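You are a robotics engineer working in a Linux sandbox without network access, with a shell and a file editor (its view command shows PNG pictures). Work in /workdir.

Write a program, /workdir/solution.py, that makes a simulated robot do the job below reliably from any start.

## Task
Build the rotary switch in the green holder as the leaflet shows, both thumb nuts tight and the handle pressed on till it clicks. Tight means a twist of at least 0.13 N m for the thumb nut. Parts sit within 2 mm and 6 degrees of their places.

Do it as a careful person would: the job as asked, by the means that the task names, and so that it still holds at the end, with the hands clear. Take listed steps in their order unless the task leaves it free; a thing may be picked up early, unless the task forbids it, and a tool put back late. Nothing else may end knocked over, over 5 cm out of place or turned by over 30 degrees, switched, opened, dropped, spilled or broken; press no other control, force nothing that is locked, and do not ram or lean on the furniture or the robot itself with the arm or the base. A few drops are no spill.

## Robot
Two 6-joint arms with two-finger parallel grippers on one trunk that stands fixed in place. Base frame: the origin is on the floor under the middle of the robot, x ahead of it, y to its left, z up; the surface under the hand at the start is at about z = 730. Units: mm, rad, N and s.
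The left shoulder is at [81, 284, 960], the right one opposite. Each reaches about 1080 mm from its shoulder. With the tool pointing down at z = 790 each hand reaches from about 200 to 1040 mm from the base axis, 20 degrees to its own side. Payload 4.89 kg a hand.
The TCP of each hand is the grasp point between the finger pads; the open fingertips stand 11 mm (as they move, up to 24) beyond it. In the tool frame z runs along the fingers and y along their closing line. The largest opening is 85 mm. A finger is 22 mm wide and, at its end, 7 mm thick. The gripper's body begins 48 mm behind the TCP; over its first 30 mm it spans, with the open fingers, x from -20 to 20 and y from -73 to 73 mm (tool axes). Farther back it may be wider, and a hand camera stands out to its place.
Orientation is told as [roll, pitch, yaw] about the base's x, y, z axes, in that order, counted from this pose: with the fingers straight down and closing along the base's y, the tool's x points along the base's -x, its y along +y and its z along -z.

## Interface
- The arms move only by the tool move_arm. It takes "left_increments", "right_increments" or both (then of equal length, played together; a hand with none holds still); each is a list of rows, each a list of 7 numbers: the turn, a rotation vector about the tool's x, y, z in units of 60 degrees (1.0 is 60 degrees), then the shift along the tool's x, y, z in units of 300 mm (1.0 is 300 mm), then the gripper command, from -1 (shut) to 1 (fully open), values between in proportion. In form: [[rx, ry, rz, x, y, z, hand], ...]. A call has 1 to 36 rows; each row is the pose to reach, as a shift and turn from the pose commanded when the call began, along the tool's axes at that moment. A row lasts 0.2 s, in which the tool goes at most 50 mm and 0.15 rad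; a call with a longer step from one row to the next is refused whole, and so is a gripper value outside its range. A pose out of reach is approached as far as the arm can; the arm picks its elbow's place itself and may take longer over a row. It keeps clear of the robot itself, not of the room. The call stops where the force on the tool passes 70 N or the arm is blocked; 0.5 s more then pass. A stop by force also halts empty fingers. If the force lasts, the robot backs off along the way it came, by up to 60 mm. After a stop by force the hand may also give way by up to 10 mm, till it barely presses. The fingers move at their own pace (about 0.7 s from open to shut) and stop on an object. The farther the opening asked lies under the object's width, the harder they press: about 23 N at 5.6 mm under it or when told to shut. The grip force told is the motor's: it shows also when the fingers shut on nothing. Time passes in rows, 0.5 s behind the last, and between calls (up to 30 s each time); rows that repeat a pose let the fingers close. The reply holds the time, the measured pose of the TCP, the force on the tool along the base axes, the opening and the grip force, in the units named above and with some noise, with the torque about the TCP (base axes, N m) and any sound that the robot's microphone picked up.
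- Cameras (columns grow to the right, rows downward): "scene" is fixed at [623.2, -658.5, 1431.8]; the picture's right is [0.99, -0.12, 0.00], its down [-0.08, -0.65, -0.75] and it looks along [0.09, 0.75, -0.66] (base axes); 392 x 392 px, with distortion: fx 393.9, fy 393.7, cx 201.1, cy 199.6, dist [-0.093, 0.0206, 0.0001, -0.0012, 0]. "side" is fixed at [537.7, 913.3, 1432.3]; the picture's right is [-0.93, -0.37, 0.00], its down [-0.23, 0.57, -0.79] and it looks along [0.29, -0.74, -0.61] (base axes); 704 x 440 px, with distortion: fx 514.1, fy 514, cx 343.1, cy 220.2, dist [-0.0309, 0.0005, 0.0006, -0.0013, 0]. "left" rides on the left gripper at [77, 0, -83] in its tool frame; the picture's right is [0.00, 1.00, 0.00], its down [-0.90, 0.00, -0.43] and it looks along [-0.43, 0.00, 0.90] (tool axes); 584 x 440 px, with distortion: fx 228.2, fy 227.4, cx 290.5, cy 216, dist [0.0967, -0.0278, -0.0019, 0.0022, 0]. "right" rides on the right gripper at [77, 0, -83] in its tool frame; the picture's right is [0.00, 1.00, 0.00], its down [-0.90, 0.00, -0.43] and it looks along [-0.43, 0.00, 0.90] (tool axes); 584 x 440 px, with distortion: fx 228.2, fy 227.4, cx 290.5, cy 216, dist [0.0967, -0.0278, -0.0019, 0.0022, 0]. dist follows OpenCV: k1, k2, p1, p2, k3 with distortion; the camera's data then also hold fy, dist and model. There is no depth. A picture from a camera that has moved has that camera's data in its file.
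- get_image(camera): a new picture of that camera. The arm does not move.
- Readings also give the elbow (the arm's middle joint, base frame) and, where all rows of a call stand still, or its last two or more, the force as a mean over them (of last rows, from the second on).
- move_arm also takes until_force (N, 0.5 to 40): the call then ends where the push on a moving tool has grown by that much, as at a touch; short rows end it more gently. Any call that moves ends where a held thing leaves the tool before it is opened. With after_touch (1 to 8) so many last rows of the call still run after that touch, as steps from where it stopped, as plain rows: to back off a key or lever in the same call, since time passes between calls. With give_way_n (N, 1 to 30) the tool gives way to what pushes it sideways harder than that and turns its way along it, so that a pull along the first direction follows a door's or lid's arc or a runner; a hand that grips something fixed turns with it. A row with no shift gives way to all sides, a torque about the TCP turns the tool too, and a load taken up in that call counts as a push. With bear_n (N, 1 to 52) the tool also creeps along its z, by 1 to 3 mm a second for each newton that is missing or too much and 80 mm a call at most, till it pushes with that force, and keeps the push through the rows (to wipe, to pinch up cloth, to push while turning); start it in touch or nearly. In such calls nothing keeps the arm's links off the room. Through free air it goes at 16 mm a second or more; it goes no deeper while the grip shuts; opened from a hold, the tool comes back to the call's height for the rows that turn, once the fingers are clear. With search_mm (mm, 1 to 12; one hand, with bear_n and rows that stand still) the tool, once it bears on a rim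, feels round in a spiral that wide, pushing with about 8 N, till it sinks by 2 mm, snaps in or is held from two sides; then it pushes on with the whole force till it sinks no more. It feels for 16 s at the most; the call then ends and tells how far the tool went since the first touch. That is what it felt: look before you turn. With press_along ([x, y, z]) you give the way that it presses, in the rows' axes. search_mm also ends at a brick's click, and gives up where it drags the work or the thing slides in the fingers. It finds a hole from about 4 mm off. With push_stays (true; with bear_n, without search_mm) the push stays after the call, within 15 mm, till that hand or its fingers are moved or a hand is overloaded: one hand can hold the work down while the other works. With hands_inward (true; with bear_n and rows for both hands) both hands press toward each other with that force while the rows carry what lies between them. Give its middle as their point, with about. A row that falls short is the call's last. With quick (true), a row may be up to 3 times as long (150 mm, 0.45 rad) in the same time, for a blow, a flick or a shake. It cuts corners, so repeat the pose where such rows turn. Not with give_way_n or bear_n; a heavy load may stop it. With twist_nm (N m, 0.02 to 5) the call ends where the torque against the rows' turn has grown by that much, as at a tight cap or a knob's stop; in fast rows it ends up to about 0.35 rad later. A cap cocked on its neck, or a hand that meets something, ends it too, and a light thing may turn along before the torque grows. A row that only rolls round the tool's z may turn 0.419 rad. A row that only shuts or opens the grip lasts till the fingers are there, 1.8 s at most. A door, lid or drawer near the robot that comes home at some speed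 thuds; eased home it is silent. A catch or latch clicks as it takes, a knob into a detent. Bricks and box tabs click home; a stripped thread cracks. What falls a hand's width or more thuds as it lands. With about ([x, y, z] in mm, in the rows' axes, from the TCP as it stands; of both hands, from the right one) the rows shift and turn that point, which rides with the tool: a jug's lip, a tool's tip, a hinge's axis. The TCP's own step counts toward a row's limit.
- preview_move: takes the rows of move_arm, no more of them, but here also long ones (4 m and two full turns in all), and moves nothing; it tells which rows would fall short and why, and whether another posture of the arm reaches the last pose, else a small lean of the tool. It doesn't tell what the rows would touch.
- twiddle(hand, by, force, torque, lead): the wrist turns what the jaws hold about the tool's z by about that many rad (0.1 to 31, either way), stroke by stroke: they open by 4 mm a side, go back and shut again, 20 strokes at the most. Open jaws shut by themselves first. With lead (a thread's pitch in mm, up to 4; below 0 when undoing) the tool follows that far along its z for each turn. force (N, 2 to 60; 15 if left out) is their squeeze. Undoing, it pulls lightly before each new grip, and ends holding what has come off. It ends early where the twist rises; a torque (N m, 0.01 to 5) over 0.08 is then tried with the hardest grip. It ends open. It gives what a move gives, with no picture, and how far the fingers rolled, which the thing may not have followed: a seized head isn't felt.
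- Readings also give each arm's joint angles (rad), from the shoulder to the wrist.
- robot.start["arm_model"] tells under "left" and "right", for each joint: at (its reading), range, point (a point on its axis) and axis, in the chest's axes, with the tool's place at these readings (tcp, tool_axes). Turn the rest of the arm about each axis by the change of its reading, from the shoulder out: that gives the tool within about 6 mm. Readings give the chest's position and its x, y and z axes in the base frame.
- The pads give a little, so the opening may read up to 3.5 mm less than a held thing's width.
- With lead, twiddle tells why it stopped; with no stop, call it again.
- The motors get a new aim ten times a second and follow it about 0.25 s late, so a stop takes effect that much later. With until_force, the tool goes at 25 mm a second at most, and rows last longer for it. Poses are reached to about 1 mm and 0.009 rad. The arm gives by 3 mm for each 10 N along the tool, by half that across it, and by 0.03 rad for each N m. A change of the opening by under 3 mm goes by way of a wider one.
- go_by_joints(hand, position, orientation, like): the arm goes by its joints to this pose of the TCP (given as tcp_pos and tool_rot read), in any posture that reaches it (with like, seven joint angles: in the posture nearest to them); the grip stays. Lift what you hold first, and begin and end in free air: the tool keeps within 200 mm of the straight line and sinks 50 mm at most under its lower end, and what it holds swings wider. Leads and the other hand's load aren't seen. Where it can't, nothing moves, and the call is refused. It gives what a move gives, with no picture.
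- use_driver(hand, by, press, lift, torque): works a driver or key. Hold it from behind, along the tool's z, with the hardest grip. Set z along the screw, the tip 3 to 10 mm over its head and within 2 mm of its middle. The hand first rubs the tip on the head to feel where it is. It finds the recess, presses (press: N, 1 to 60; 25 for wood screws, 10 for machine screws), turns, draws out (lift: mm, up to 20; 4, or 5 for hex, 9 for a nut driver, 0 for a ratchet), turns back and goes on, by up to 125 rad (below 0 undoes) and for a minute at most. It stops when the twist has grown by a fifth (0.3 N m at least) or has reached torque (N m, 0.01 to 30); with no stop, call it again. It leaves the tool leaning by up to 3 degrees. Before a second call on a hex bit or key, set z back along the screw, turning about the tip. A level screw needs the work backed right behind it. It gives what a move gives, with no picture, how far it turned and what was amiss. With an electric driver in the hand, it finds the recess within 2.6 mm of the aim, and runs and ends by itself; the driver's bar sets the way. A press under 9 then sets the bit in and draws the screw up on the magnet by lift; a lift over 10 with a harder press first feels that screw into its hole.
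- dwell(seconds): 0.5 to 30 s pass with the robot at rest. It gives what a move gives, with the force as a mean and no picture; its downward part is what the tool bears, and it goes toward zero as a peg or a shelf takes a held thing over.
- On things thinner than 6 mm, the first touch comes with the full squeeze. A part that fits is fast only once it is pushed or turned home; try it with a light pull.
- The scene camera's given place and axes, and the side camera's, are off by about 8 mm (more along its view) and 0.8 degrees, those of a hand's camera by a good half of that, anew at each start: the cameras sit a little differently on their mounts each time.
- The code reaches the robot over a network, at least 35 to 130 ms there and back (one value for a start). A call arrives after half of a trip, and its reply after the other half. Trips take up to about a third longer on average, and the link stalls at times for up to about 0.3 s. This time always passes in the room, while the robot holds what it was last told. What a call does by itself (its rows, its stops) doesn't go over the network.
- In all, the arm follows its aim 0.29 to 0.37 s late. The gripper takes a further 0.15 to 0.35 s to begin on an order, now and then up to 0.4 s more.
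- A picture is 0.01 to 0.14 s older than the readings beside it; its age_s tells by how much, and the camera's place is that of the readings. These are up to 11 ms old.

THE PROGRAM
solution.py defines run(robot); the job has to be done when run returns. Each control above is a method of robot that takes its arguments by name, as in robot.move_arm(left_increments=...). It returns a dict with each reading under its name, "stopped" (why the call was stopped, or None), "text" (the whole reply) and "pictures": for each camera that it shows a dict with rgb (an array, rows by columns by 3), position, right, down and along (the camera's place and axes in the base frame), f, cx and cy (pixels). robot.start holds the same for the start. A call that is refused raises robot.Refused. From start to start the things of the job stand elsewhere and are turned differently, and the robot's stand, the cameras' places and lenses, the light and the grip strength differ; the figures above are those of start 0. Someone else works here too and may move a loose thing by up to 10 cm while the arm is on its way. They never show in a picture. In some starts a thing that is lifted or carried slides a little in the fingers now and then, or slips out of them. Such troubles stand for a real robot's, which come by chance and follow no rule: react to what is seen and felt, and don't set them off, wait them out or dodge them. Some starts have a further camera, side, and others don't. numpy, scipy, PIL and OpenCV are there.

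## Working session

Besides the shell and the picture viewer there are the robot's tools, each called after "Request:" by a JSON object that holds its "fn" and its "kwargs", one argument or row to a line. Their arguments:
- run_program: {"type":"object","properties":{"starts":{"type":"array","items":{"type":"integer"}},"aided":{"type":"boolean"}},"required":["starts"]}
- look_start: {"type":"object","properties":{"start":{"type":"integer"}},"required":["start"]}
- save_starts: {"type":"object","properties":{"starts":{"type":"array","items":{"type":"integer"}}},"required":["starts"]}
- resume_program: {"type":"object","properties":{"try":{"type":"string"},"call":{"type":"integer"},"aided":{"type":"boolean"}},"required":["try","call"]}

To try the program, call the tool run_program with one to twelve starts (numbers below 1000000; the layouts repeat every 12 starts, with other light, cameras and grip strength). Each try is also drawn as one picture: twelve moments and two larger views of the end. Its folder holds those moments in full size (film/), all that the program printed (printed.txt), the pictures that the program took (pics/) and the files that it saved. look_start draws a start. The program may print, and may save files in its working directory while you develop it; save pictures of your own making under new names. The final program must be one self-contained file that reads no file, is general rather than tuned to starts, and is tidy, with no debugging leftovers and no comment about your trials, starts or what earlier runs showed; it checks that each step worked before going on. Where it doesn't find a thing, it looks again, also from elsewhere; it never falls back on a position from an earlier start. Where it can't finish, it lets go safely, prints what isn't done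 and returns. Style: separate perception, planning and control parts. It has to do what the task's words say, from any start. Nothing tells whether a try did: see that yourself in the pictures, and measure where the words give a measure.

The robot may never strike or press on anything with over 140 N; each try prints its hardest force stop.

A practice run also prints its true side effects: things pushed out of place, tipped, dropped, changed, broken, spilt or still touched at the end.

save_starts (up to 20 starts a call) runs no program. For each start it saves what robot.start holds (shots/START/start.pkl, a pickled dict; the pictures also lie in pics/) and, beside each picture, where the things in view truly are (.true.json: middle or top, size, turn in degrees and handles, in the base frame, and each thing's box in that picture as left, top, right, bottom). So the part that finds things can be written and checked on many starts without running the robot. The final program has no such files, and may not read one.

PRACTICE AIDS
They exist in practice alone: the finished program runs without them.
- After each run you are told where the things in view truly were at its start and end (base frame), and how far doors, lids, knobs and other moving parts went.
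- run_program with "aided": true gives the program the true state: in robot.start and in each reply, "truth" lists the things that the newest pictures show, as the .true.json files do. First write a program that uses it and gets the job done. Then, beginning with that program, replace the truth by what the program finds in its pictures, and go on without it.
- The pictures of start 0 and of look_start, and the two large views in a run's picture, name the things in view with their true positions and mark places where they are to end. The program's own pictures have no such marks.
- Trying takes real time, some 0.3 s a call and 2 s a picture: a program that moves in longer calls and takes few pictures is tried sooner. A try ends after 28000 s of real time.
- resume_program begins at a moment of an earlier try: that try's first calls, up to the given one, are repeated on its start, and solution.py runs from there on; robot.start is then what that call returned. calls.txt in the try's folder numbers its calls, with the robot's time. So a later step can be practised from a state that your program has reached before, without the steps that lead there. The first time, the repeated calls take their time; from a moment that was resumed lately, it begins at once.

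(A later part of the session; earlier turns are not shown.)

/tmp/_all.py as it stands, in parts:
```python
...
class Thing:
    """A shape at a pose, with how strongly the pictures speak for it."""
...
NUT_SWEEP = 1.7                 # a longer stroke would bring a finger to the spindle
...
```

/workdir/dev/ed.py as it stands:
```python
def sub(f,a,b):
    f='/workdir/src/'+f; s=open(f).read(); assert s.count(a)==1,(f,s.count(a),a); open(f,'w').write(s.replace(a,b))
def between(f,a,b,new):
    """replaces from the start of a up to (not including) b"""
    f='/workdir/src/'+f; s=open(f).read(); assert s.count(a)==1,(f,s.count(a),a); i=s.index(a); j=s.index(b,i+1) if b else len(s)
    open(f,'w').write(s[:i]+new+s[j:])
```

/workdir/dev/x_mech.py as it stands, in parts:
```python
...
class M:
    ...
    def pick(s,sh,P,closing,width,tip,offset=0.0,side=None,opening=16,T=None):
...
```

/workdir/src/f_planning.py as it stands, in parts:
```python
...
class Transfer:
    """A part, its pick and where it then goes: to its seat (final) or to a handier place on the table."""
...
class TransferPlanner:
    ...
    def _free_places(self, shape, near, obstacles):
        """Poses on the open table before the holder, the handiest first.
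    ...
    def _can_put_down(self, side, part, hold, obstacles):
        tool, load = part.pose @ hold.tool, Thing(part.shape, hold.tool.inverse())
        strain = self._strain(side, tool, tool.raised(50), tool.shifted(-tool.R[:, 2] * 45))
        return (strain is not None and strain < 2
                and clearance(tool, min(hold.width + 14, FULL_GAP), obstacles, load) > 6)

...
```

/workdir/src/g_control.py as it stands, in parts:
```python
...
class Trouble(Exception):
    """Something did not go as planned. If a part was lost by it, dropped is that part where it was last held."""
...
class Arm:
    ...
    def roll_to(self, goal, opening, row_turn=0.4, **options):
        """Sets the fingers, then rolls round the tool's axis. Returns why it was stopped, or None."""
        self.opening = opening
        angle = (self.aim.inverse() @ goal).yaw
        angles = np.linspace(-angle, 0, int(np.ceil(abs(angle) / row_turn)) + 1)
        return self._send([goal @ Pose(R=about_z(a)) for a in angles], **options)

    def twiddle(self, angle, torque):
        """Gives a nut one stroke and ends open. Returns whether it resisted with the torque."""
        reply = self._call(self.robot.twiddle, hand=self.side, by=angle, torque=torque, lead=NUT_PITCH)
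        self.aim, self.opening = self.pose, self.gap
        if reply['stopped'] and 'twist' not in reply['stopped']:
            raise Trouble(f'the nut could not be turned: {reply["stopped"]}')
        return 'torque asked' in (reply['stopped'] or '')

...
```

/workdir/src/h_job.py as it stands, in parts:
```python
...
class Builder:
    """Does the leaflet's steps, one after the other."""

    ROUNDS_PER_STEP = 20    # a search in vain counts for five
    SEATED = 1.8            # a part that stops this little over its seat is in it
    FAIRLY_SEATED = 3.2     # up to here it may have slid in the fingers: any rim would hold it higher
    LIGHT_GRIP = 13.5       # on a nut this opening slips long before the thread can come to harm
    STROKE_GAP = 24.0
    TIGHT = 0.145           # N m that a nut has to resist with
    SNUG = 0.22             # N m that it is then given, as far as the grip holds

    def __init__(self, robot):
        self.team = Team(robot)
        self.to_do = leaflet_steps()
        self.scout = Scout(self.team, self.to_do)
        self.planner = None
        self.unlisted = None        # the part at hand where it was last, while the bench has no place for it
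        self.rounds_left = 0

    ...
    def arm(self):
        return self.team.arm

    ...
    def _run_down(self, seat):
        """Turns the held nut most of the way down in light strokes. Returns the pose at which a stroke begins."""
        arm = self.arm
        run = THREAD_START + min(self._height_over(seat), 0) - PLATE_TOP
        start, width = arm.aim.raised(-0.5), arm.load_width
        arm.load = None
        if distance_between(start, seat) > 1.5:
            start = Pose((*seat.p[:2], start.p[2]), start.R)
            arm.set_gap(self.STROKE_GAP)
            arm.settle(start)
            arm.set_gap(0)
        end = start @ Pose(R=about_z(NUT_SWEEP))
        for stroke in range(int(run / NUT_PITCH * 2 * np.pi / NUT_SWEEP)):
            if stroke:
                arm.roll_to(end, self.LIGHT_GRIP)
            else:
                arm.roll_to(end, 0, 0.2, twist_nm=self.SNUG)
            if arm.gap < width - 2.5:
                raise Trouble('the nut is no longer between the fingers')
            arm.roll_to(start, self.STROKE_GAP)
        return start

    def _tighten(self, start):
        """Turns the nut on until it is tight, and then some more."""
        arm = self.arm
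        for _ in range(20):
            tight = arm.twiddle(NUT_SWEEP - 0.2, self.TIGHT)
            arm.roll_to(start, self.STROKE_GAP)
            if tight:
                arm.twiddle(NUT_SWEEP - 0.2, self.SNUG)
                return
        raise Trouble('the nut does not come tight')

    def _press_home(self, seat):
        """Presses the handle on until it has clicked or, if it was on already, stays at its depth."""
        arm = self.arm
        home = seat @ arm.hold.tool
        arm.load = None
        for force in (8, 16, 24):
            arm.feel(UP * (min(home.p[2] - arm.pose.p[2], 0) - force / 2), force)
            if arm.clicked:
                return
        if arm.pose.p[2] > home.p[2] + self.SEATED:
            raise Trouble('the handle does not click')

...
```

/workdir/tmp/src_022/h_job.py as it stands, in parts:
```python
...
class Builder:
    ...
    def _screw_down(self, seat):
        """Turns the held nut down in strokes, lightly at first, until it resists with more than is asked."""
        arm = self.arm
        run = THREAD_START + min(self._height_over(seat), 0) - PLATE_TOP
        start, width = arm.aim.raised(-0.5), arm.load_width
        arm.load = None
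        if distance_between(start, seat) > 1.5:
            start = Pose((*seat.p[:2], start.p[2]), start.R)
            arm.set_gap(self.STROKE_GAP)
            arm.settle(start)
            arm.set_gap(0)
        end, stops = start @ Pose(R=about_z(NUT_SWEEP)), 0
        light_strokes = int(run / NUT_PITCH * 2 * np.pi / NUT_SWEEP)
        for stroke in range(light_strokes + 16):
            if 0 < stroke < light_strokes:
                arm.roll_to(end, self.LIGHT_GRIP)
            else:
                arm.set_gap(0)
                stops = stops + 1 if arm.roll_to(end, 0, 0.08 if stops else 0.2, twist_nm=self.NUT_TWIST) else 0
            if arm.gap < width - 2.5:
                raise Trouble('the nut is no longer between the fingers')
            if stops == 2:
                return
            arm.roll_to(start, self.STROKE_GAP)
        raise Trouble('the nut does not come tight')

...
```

Request:
{"fn": "run_program", "kwargs": {
  "starts": [6006,7002,7014,7026],
  "aided": true
}}

```text
start 6006: the program ran to its end; ended at 989 s after 359 calls; force stops 0; side effects: none; picture: runs/025_start6006/film.png
truly, at the start (base frame, mm): rear plate middle [613.0, -81.0, 771.0], turned 60.0 degrees; flat spindle middle [755.0, -80.0, 778.0], turned -90.0 degrees; contact deck middle [491.0, 236.0, 737.0], turned 12.0 degrees; red cam middle [543.0, -32.0, 735.0], turned -179.0 degrees; contact bridge middle [712.0, 153.0, 735.0], turned 75.0 degrees; contact bridge middle [706.0, 183.0, 735.0], turned 8.0 degrees; contact deck middle [606.0, 332.0, 737.0], turned -80.0 degrees; yellow cam middle [378.0, -48.0, 735.0], turned 61.0 degrees; contact bridge middle [905.0, -179.0, 735.0], turned -95.0 degrees; contact bridge middle [780.0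, 17.0, 735.0], turned 36.0 degrees; contact deck middle [751.0, 398.0, 737.0], turned -10.0 degrees; blue cam middle [611.0, 184.0, 735.0], turned -7.0 degrees; contact bridge middle [736.0, -142.0, 735.0], turned -171.0 degrees; contact bridge middle [800.0, -181.0, 735.0], turned -64.0 degrees; front plate middle [428.0, 136.0, 738.0], turned 30.0 degrees; marking plate middle [719.0, 261.0, 734.0], turned 92.0 degrees
truly, at the end (base frame, mm): rear plate middle [640.0, 55.0, 781.0], turned 89.0 degrees; flat spindle middle [640.0, 55.0, 789.0], turned -91.0 degrees; contact deck middle [641.0, 54.0, 795.0], turned -91.0 degrees; red cam middle [543.0, -32.0, 735.0], turned -179.0 degrees; contact bridge middle [712.0, 153.0, 735.0], turned 75.0 degrees; contact bridge middle [706.0, 183.0, 735.0], turned 8.0 degrees; contact deck middle [641.0, 55.0, 765.0], turned 90.0 degrees; yellow cam middle [378.0, -48.0, 735.0], turned 61.0 degrees; contact bridge middle [780.0, 17.0, 735.0], turned 36.0 degrees; contact deck middle [640.0, 55.0, 780.0], turned -90.0 degrees; blue cam middle [611.0, 184.0, 735.0], turned -7.0 degrees; contact bridge middle [736.0, -142.0, 735.0], turned -171.0 degrees; contact bridge middle [800.0, -181.0, 735.0], turned -64.0 degrees; front plate middle [641.0, 55.0, 811.0], turned -90.0 degrees; marking plate middle [719.0, 261.0, 734.0], turned 92.0 degrees; thumb nut middle [640.0, 86.0, 820.0], turned 92.0 degrees

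start 7002: the program ran to its end; ended at 875 s after 335 calls; force stops 0; side effects: none; picture: runs/025_start7002/film.png
truly, at the start (base frame, mm): rear plate middle [613.0, -81.0, 771.0], turned 60.0 degrees; flat spindle middle [755.0, -80.0, 778.0], turned -90.0 degrees; contact deck middle [491.0, 236.0, 737.0], turned 12.0 degrees; red cam middle [543.0, -32.0, 735.0], turned -179.0 degrees; contact bridge middle [712.0, 153.0, 735.0], turned 75.0 degrees; contact bridge middle [706.0, 183.0, 735.0], turned 8.0 degrees; contact deck middle [606.0, 332.0, 737.0], turned -80.0 degrees; yellow cam middle [378.0, -48.0, 735.0], turned 61.0 degrees; contact bridge middle [905.0, -179.0, 735.0], turned -95.0 degrees; contact bridge middle [780.0, 17.0, 735.0], turned 36.0 degrees; contact deck middle [751.0, 398.0, 737.0], turned -10.0 degrees; blue cam middle [611.0, 184.0, 735.0], turned -7.0 degrees; contact bridge middle [736.0, -142.0, 735.0], turned -171.0 degrees; contact bridge middle [800.0, -181.0, 735.0], turned -64.0 degrees; front plate middle [428.0, 136.0, 738.0], turned 30.0 degrees; marking plate middle [719.0, 261.0, 734.0], turned 92.0 degrees
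truly, at the end (base frame, mm): rear plate middle [640.0, 55.0, 781.0], turned 90.0 degrees; flat spindle middle [640.0, 55.0, 789.0], turned -91.0 degrees; contact deck middle [640.0, 56.0, 795.0], turned -90.0 degrees; red cam middle [543.0, -32.0, 735.0], turned -179.0 degrees; contact bridge middle [712.0, 153.0, 735.0], turned 75.0 degrees; contact bridge middle [706.0, 183.0, 735.0], turned 8.0 degrees; contact deck middle [641.0, 54.0, 765.0], turned -90.0 degrees; yellow cam middle [378.0, -48.0, 735.0], turned 61.0 degrees; contact bridge middle [905.0, -179.0, 735.0], turned -95.0 degrees; contact bridge middle [780.0, 17.0, 735.0], turned 36.0 degrees; contact deck middle [640.0, 55.0, 780.0], turned -90.0 degrees; blue cam middle [611.0, 184.0, 735.0], turned -7.0 degrees; contact bridge middle [736.0, -142.0, 735.0], turned -171.0 degrees; contact bridge middle [800.0, -181.0, 735.0], turned -64.0 degrees; front plate middle [640.0, 55.0, 811.0], turned -90.0 degrees; marking plate middle [719.0, 261.0, 734.0], turned 92.0 degrees

start 7014: the program ran to its end; ended at 889 s after 331 calls; force stops 0; side effects: none; picture: runs/025_start7014/film.png
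truly, at the start (base frame, mm): rear plate middle [613.0, -81.0, 771.0], turned 60.0 degrees; flat spindle middle [755.0, -80.0, 778.0], turned -90.0 degrees; contact deck middle [491.0, 236.0, 737.0], turned 12.0 degrees; red cam middle [543.0, -32.0, 735.0], turned -179.0 degrees; contact bridge middle [712.0, 153.0, 735.0], turned 75.0 degrees; contact bridge middle [706.0, 183.0, 735.0], turned 8.0 degrees; contact deck middle [606.0, 332.0, 737.0], turned -80.0 degrees; yellow cam middle [378.0, -48.0, 735.0], turned 61.0 degrees; contact bridge middle [905.0, -179.0, 735.0], turned -95.0 degrees; contact bridge middle [780.0, 17.0, 735.0], turned 36.0 degrees; contact deck middle [751.0, 398.0, 737.0], turned -10.0 degrees; blue cam middle [611.0, 184.0, 735.0], turned -7.0 degrees; contact bridge middle [736.0, -142.0, 735.0], turned -171.0 degrees; contact bridge middle [800.0, -181.0, 735.0], turned -64.0 degrees; front plate middle [428.0, 136.0, 738.0], turned 30.0 degrees; marking plate middle [719.0, 261.0, 734.0], turned 92.0 degrees
truly, at the end (base frame, mm): rear plate middle [640.0, 55.0, 781.0], turned 89.0 degrees; flat spindle middle [640.0, 55.0, 789.0], turned -91.0 degrees; contact deck middle [640.0, 55.0, 795.0], turned -91.0 degrees; red cam middle [543.0, -32.0, 735.0], turned -179.0 degrees; contact bridge middle [712.0, 153.0, 735.0], turned 75.0 degrees; contact bridge middle [706.0, 183.0, 735.0], turned 8.0 degrees; contact deck middle [641.0, 55.0, 765.0], turned -91.0 degrees; yellow cam middle [378.0, -48.0, 735.0], turned 61.0 degrees; contact bridge middle [780.0, 17.0, 735.0], turned 36.0 degrees; contact deck middle [640.0, 54.0, 780.0], turned -90.0 degrees; blue cam middle [611.0, 184.0, 735.0], turned -7.0 degrees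; contact bridge middle [736.0, -142.0, 735.0], turned -171.0 degrees; contact bridge middle [800.0, -181.0, 735.0], turned -64.0 degrees; front plate middle [640.0, 55.0, 811.0], turned -91.0 degrees; marking plate middle [719.0, 261.0, 734.0], turned 92.0 degrees; thumb nut middle [640.0, 86.0, 820.0], turned 78.0 degrees

start 7026: the program ran to its end; ended at 885 s after 364 calls; force stops 0; side effects: none; picture: runs/025_start7026/film.png
truly, at the start (base frame, mm): rear plate middle [613.0, -81.0, 771.0], turned 60.0 degrees; flat spindle middle [755.0, -80.0, 778.0], turned -90.0 degrees; contact deck middle [491.0, 236.0, 737.0], turned 12.0 degrees; red cam middle [543.0, -32.0, 735.0], turned -179.0 degrees; contact bridge middle [712.0, 153.0, 735.0], turned 75.0 degrees; contact bridge middle [706.0, 183.0, 735.0], turned 8.0 degrees; contact deck middle [606.0, 332.0, 737.0], turned -80.0 degrees; yellow cam middle [378.0, -48.0, 735.0], turned 61.0 degrees; contact bridge middle [905.0, -179.0, 735.0], turned -95.0 degrees; contact bridge middle [780.0, 17.0, 735.0], turned 36.0 degrees; contact deck middle [751.0, 398.0, 737.0], turned -10.0 degrees; blue cam middle [611.0, 184.0, 735.0], turned -7.0 degrees; contact bridge middle [736.0, -142.0, 735.0], turned -171.0 degrees; contact bridge middle [800.0, -181.0, 735.0], turned -64.0 degrees; front plate middle [428.0, 136.0, 738.0], turned 30.0 degrees; marking plate middle [719.0, 261.0, 734.0], turned 92.0 degrees
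truly, at the end (base frame, mm): rear plate middle [640.0, 55.0, 781.0], turned 90.0 degrees; flat spindle middle [640.0, 55.0, 789.0], turned -90.0 degrees; contact deck middle [639.0, 55.0, 795.0], turned -90.0 degrees; red cam middle [543.0, -32.0, 735.0], turned -179.0 degrees; contact bridge middle [712.0, 153.0, 735.0], turned 75.0 degrees; contact bridge middle [706.0, 183.0, 735.0], turned 8.0 degrees; contact deck middle [639.0, 55.0, 765.0], turned -90.0 degrees; yellow cam middle [378.0, -48.0, 735.0], turned 61.0 degrees; contact bridge middle [905.0, -179.0, 735.0], turned -95.0 degrees; contact bridge middle [780.0, 17.0, 735.0], turned 36.0 degrees; contact deck middle [639.0, 55.0, 780.0], turned -90.0 degrees; blue cam middle [611.0, 184.0, 735.0], turned -7.0 degrees; contact bridge middle [736.0, -142.0, 735.0], turned -171.0 degrees; contact bridge middle [800.0, -181.0, 735.0], turned -64.0 degrees; front plate middle [640.0, 55.0, 811.0], turned -91.0 degrees; marking plate middle [719.0, 261.0, 734.0], turned 92.0 degrees
```

```bash
cd /workdir/runs; for s in 6006 7002 7014 7026; do echo == $s; grep -h " NUT \|TWIDDLE\|TROUBLE" 025_start$s/log.txt | sed -e 's/^\[[0-9 ]*\] *//' -e 's/stopped: the twist at the wrist rose to the torque asked for/OK/' -e 's/fingers rolled://' -e 's/strokes://' -e 's/TWIDDLE/TW/' -e 's/NUT tw [0-9.]* [TF][a-z]*//' -e 's/\[\]//g'| awk '/^TW/{printf "\n"} {printf "%s ", $0} END {print ""}' | tr -s ' ' | cut -c1-200; done
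```

```text
== 6006

TW 0.145 False [640.2 23.7 844.5] roll -1.812 gap 27.0 1.501 | 2 0.01 0.1 
TW 0.145 False [640.2 23.6 844.1] roll -1.81 gap 26.0 1.501 | 2 -0.05 0.1 
TW 0.145 False [640.3 23.8 845. ] roll -1.812 gap 26.0 1.501 | 2 0.0 0.1 
TW 0.145 False [640.2 23.2 844.3] roll -1.812 gap 25.9 1.501 | 2 0.01 0.0 
TW 0.145 False [640.2 23.5 844.9] roll -1.81 gap 26.0 1.501 | 2 -0.01 0.1 
TW 0.145 True [640.1 23.7 844.6] roll -0.929 gap 26.6 0.314 | 2 | OK 0.01 0.0 
TW 0.22 True [639.4 24.4 844.7] roll -1.197 gap 27.4 1.239 | 2 | OK -0.01 0.1 
TW 0.13 True [640. 23.4 844.6] roll -0.391 gap 25.9 0.017 | 2 | OK 0.04 0.1 
TW 0.16 True [640. 23.4 844.7] roll -0.405 gap 25.9 0.017 | 2 | OK 0.0 0.1 NUT plain 0.18 26.2 NUT plain 0.12 26.1 
TW 0.145 False [640.1 85.5 844.5] roll -1.899 gap 26.5 1.501 | 2 [29.0] -0.02 0.0 
TW 0.145 False [639.7 84.8 844.2] roll -1.897 gap 26.1 1.501 | 2 [-59.0] 0.03 0.1 
TW 0.145 False [640. 85.3 845. ] roll -1.901 gap 25.8 1.501 | 2 [-149.0] -0.03 0.0 
TW 0.145 False [640.1 85.9 844.3] roll -1.901 gap 26.2 1.501 | 2 [121.0] 0.02 0.1 
TW 0.145 True [640.5 85.4 844.9] roll -0.581 gap 25.9 0.017 | 2 | OK [107.0] -0.02 0.0 
TW 0.22 True [640.4 85.3 844.6] roll -0.775 gap 26.9 0.14 | 2 | OK [95.0] 0.01 0.1 
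TW 0.13 True [640.5 85.3 844.6] roll -0.81 gap 28.0 0.349 | 2 | OK [94.0] -0.05 0.1 
TW 0.16 True [640.6 85.3 844.6] roll -0.831 gap 28.3 0.349 | 2 | OK [93.0] 0.03 0.1 NUT plain [93.0] 0.1 25.8 NUT plain [92.0] 0.1 25.8 
== 7002

TW 0.145 False [640.4 23.6 844.2] roll -1.813 gap 26.9 1.501 | 2 0.02 0.1 
TW 0.145 False [640.3 23.5 844.1] roll -1.817 gap 26.0 1.501 | 2 0.0 0.0 
TW 0.145 False [640.1 23. 844.7] roll -1.812 gap 25.9 1.501 | 2 -0.01 0.1 
TW 0.145 False [639.6 23.7 845.1] roll -1.817 gap 25.8 1.501 | 2 0.01 0.0 
TW 0.145 True [641.1 23. 843.7] roll -0.428 gap 26.9 0.017 | 2 | OK 0.05 0.1 
TW 0.22 True [640.1 23.2 844.9] roll -0.635 gap 27.3 0.157 | 2 | OK -0.01 0.1 
TW 0.13 True [640.2 23.2 844.8] roll -0.621 gap 27.0 0.157 | 2 | OK 0.02 0.0 
TW 0.16 True [640.1 23.1 844.9] roll -0.634 gap 27.0 0.157 | 2 | OK -0.01 0.0 NUT plain 0.22 22.8 NUT plain 0.22 22.7 
TW 0.145 False [639.7 86. 844.5] roll -1.902 gap 27.3 1.501 | 2 -0.01 0.1 
TW 0.145 False [640.8 87. 844. ] roll -1.899 gap 25.7 1.501 | 2 0.02 0.0 
TW 0.145 False [639.7 86. 844.3] roll -1.908 gap 26.1 1.501 | 2 0.0 0.1 
TW 0.145 False [640.4 86.5 843.8] roll -1.899 gap 25.8 1.501 | 2 -0.03 0.1 
TW 0.145 True [640.1 85.9 844.3] roll -0.476 gap 26.2 0.646 | 2 | OK 0.05 0.0 
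TW 0.22 False [641. 86.7 844.1] roll -1.904 gap 27.0 1.501 | 2 -0.01 0.0 
TW 0.13 True [639.5 86.9 844.1] roll -0.569 gap 27.2 0.157 | 2 | OK -0.02 0.0 
TW 0.16 True [640.1 86.1 844.2] roll -0.578 gap 27.2 0.157 | 2 | OK 0.0 0.1 NUT plain 0.11 23.1 NUT plain 0.14 22.4 
== 7014

TW 0.145 False [639.7 25.5 843.7] roll -1.815 gap 26.0 1.501 | 2 0.01 0.1 
TW 0.145 False [639.5 23.7 843.8] roll -1.806 gap 25.4 1.501 | 2 0.0 0.0 
TW 0.145 False [640.8 25. 844.5] roll -1.813 gap 25.8 1.501 | 2 -0.01 0.0 
TW 0.145 False [640.3 24.7 844.1] roll -1.808 gap 26.0 1.501 | 2 0.02 0.1 
TW 0.145 True [639.4 24.5 844.6] roll -0.419 gap 26.4 0.628 | 2 | OK 0.01 0.1 
TW 0.22 True [639.7 24.3 843.9] roll -0.485 gap 26.1 0.0 | 2 | OK -0.01 0.0 
TW 0.13 True [639.5 23.8 845.1] roll -0.55 gap 26.6 0.14 | 2 | OK 0.0 0.0 
TW 0.16 True [640.1 23.8 844.4] roll -0.604 gap 26.8 0.14 | 2 | OK 0.01 0.1 NUT plain 0.35 34.6 NUT plain 0.31 35.3 
TW 0.145 False [640.2 85.9 844.7] roll -1.901 gap 26.6 1.501 | 2 0.0 0.1 
TW 0.145 False [640.7 86.2 844.5] roll -1.895 gap 25.8 1.501 | 2 0.0 0.2 
TW 0.145 False [640.2 85.6 844.5] roll -1.894 gap 25.6 1.501 | 2 0.0 0.1 
TW 0.145 False [640.2 85.8 845.2] roll -1.897 gap 25.4 1.501 | 2 0.01 0.0 
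TW 0.145 True [640. 85.5 844.5] roll -0.74 gap 26.0 0.157 | 2 | OK 0.01 0.1 
TW 0.22 True [640.3 85.6 845.7] roll -0.887 gap 27.8 0.349 | 2 | OK -0.02 0.0 
TW 0.13 True [640.5 85.3 844.7] roll -0.44 gap 27.7 0.0 | 2 | OK 0.02 0.0 
TW 0.16 True [640.3 85.2 844.7] roll -0.901 gap 28.1 0.349 | 2 | OK -0.01 0.1 NUT plain 0.1 34.7 NUT plain 0.09 34.2 
== 7026

TW 0.145 False [639.6 24.2 843.8] roll -1.813 gap 26.7 1.501 | 2 0.01 0.0 
TW 0.145 False [640.4 24.8 844.8] roll -1.812 gap 26.1 1.501 | 2 -0.01 0.0 
TW 0.145 False [640.5 24.5 842.6] roll -1.815 gap 26.2 1.501 | 2 0.0 0.1 
TW 0.145 False [640.2 24.4 843.1] roll -1.813 gap 26.5 1.501 | 2 0.0 0.1 
TW 0.145 True [638.7 25.2 844.2] roll -0.339 gap 26.8 0.017 | 2 | OK 0.02 0.0 
TW 0.22 True [638.6 25.4 844.6] roll -0.518 gap 26.0 0.017 | 2 | OK 0.02 0.1 
TW 0.13 True [639.2 25.2 843.9] roll -0.593 gap 26.9 0.175 | 2 | OK 0.02 0.0 
TW 0.16 True [639.1 24.2 844.4] roll -0.654 gap 28.1 0.279 | 2 | OK -0.01 0.0 NUT plain 0.08 29.2 NUT plain 0.05 28.7 
TW 0.145 False [640.1 86.8 844.1] roll -1.895 gap 26.7 1.501 | 2 -0.01 0.0 
TW 0.145 False [639.9 86.4 845. ] roll -1.902 gap 26.1 1.501 | 2 -0.02 0.0 
TW 0.145 False [640.2 86.7 844.3] roll -1.901 gap 25.9 1.501 | 2 -0.02 0.1 
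TW 0.145 False [639.6 85.4 844.4] roll -1.89 gap 26.1 1.501 | 2 -0.01 0.1 
TW 0.145 True [639.9 86.6 844.8] roll -0.97 gap 26.0 0.82 | 2 | OK 0.0 0.1 
TW 0.22 True [640.9 85.1 844.5] roll -0.639 gap 26.7 0.698 | 2 | OK 0.01 0.1 
TW 0.13 True [640.3 85.7 844.5] roll -0.641 gap 26.8 0.157 | 2 | OK 0.05 0.0 
TW 0.16 True [639.3 86.2 844.5] roll -0.646 gap 26.7 0.175 | 2 | OK 0.04 0.1 NUT plain 0.21 29.0 NUT plain 0.21 28.8 
```

```bash
cd /workdir/dev; cat > t_ed.py <<'EOF'
from ed import *
sub('h_job.py','''    SNUG = 0.22             # N m that it is then given, as far as the grip holds
''','''    SNUG = (0.22, 0.27)     # N m that it is given for a margin, as far as the grip holds
''')
sub('h_job.py','twist_nm=self.SNUG)','twist_nm=0.2)')
between('h_job.py','    def _tighten(','    def _press_home(','''    def _tighten(self, start):
        """Turns the nut on until it is tight and then some more, and tries it once again."""
        def resists(torque):
            stopped = self.arm.twiddle(NUT_SWEEP - 0.2, torque)
            self.arm.roll_to(start, self.STROKE_GAP)
            return stopped

        for _ in range(20):
            if resists(self.TIGHT):
                for torque in self.SNUG:
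                    resists(torque)
                if resists(self.TIGHT):
                    return
        raise Trouble('the nut does not come tight')

''')
EOF
python t_ed.py; python build.py x_log; awk 'length>120{print FILENAME": "FNR}' ../src/*.py; grep -h "_take/grasp\|grasp/set_gap" ../runs/02[0-5]*/log.txt | head -2 | cut -c1-200; for d in ../runs/01[89]* ../runs/02*; do grep -m1 "grasp/set_gap" $d/log.txt 2>/dev/null | sed -e 's/.*gap [0-9.]* //' | cut -c1-5; done | sort -n | tr '\n' ' '
```

```text
2448 lines
../src/f_planning.py: 366
[63 208]      r grasp/set_gap 1  p [636.2 -32.1 759.1] F [0.1 1.  0.8] T [ 0.03 -0.02  0.01] gap 55.9 28.1 
[96 287]      r grasp/set_gap 1  p [636.2 -31.9 760.1] F [ 0.5  1.1 -0.8] T [-0.03 -0.02  0.02] gap 56.2 27.6 
20.6  20.8  20.8  22.1  22.8  23.7  25.6  26.1  26.3  26.6  28.1  28.7  29.0  29.5  29.8  31.6  31.8  32.9  34.3  34.4  37.5  37.7  37.7  37.7  38.8  39.2  39.4  39.6  39.7  39.9  41.2  41.3  41.6  41.8  42.3  
```

```bash
cd /workdir/dev; cat > t_ed.py <<'EOF'
from ed import *
between('f_planning.py','        stops = (next((Transfer','        return next((stop for stop','''
        def stop_at(place):
            return next((Transfer(part, pick, place @ release, False) for pick, release in zip(picks, releases)
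                         if self._can_put_down(pick.side, Thing(part.shape, place @ release), pick.hold, obstacles)),
                        None)

        stops = map(stop_at, self._free_places(part.shape, part.pose, obstacles))
''')
EOF
python t_ed.py; python build.py x_log; awk 'length>120{print FILENAME": "FNR}' ../src/*.py; tail -22 ../src/f_planning.py; python t_plan.py no 8
```

```text
2452 lines
            holds = [Hold(hold.tool, hold.width, hold.cost + release_pose(part.shape, hold)[1])
                     for hold in free_holds(part, anyhow)]
            yield from self._picks(part, [(side, hold) for hold in sorted(holds, key=lambda hold: hold.cost)
                                          for side in self.kinematics], obstacles, True)

    def _to_table(self, part, seatings=None, later=(), anyhow=False):
        """A transfer to the open table; with seatings, to where the part can go on among the later obstacles."""
        if part.shape is SPINDLE and part.is_upright:
            return None
        obstacles = self.bench.obstacles(part)
        later = np.concatenate([obstacles, np.reshape(later, (-1, 3))])
        picks = sorted(islice(self._shifting_picks(part, obstacles, anyhow), 24), key=lambda pick: pick.cost)[:6]
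        releases = [release_pose(part.shape, pick.hold)[0] for pick in picks]

        def stop_at(place):
            return next((Transfer(part, pick, place @ release, False) for pick, release in zip(picks, releases)
                         if self._can_put_down(pick.side, Thing(part.shape, place @ release), pick.hold, obstacles)),
                        None)

        stops = map(stop_at, self._free_places(part.shape, part.pose, obstacles))
        return next((stop for stop in islice(filter(None, stops), 150)
                     if seatings is None or self._to_seat(Thing(part.shape, stop.target), seatings, later)), None)
8 6s rear:[front plate]Rp0.5>R spin:Rp0.2 deck:Lp0.1 red:L brid:Rp0.1 brid:Rp0.1 deck:L yell:R brid:Lp0.1 brid:R deck:L blue:R brid:Lp0.1 brid:R fron:R thum:R thum:R>L mark:L hand:R
```

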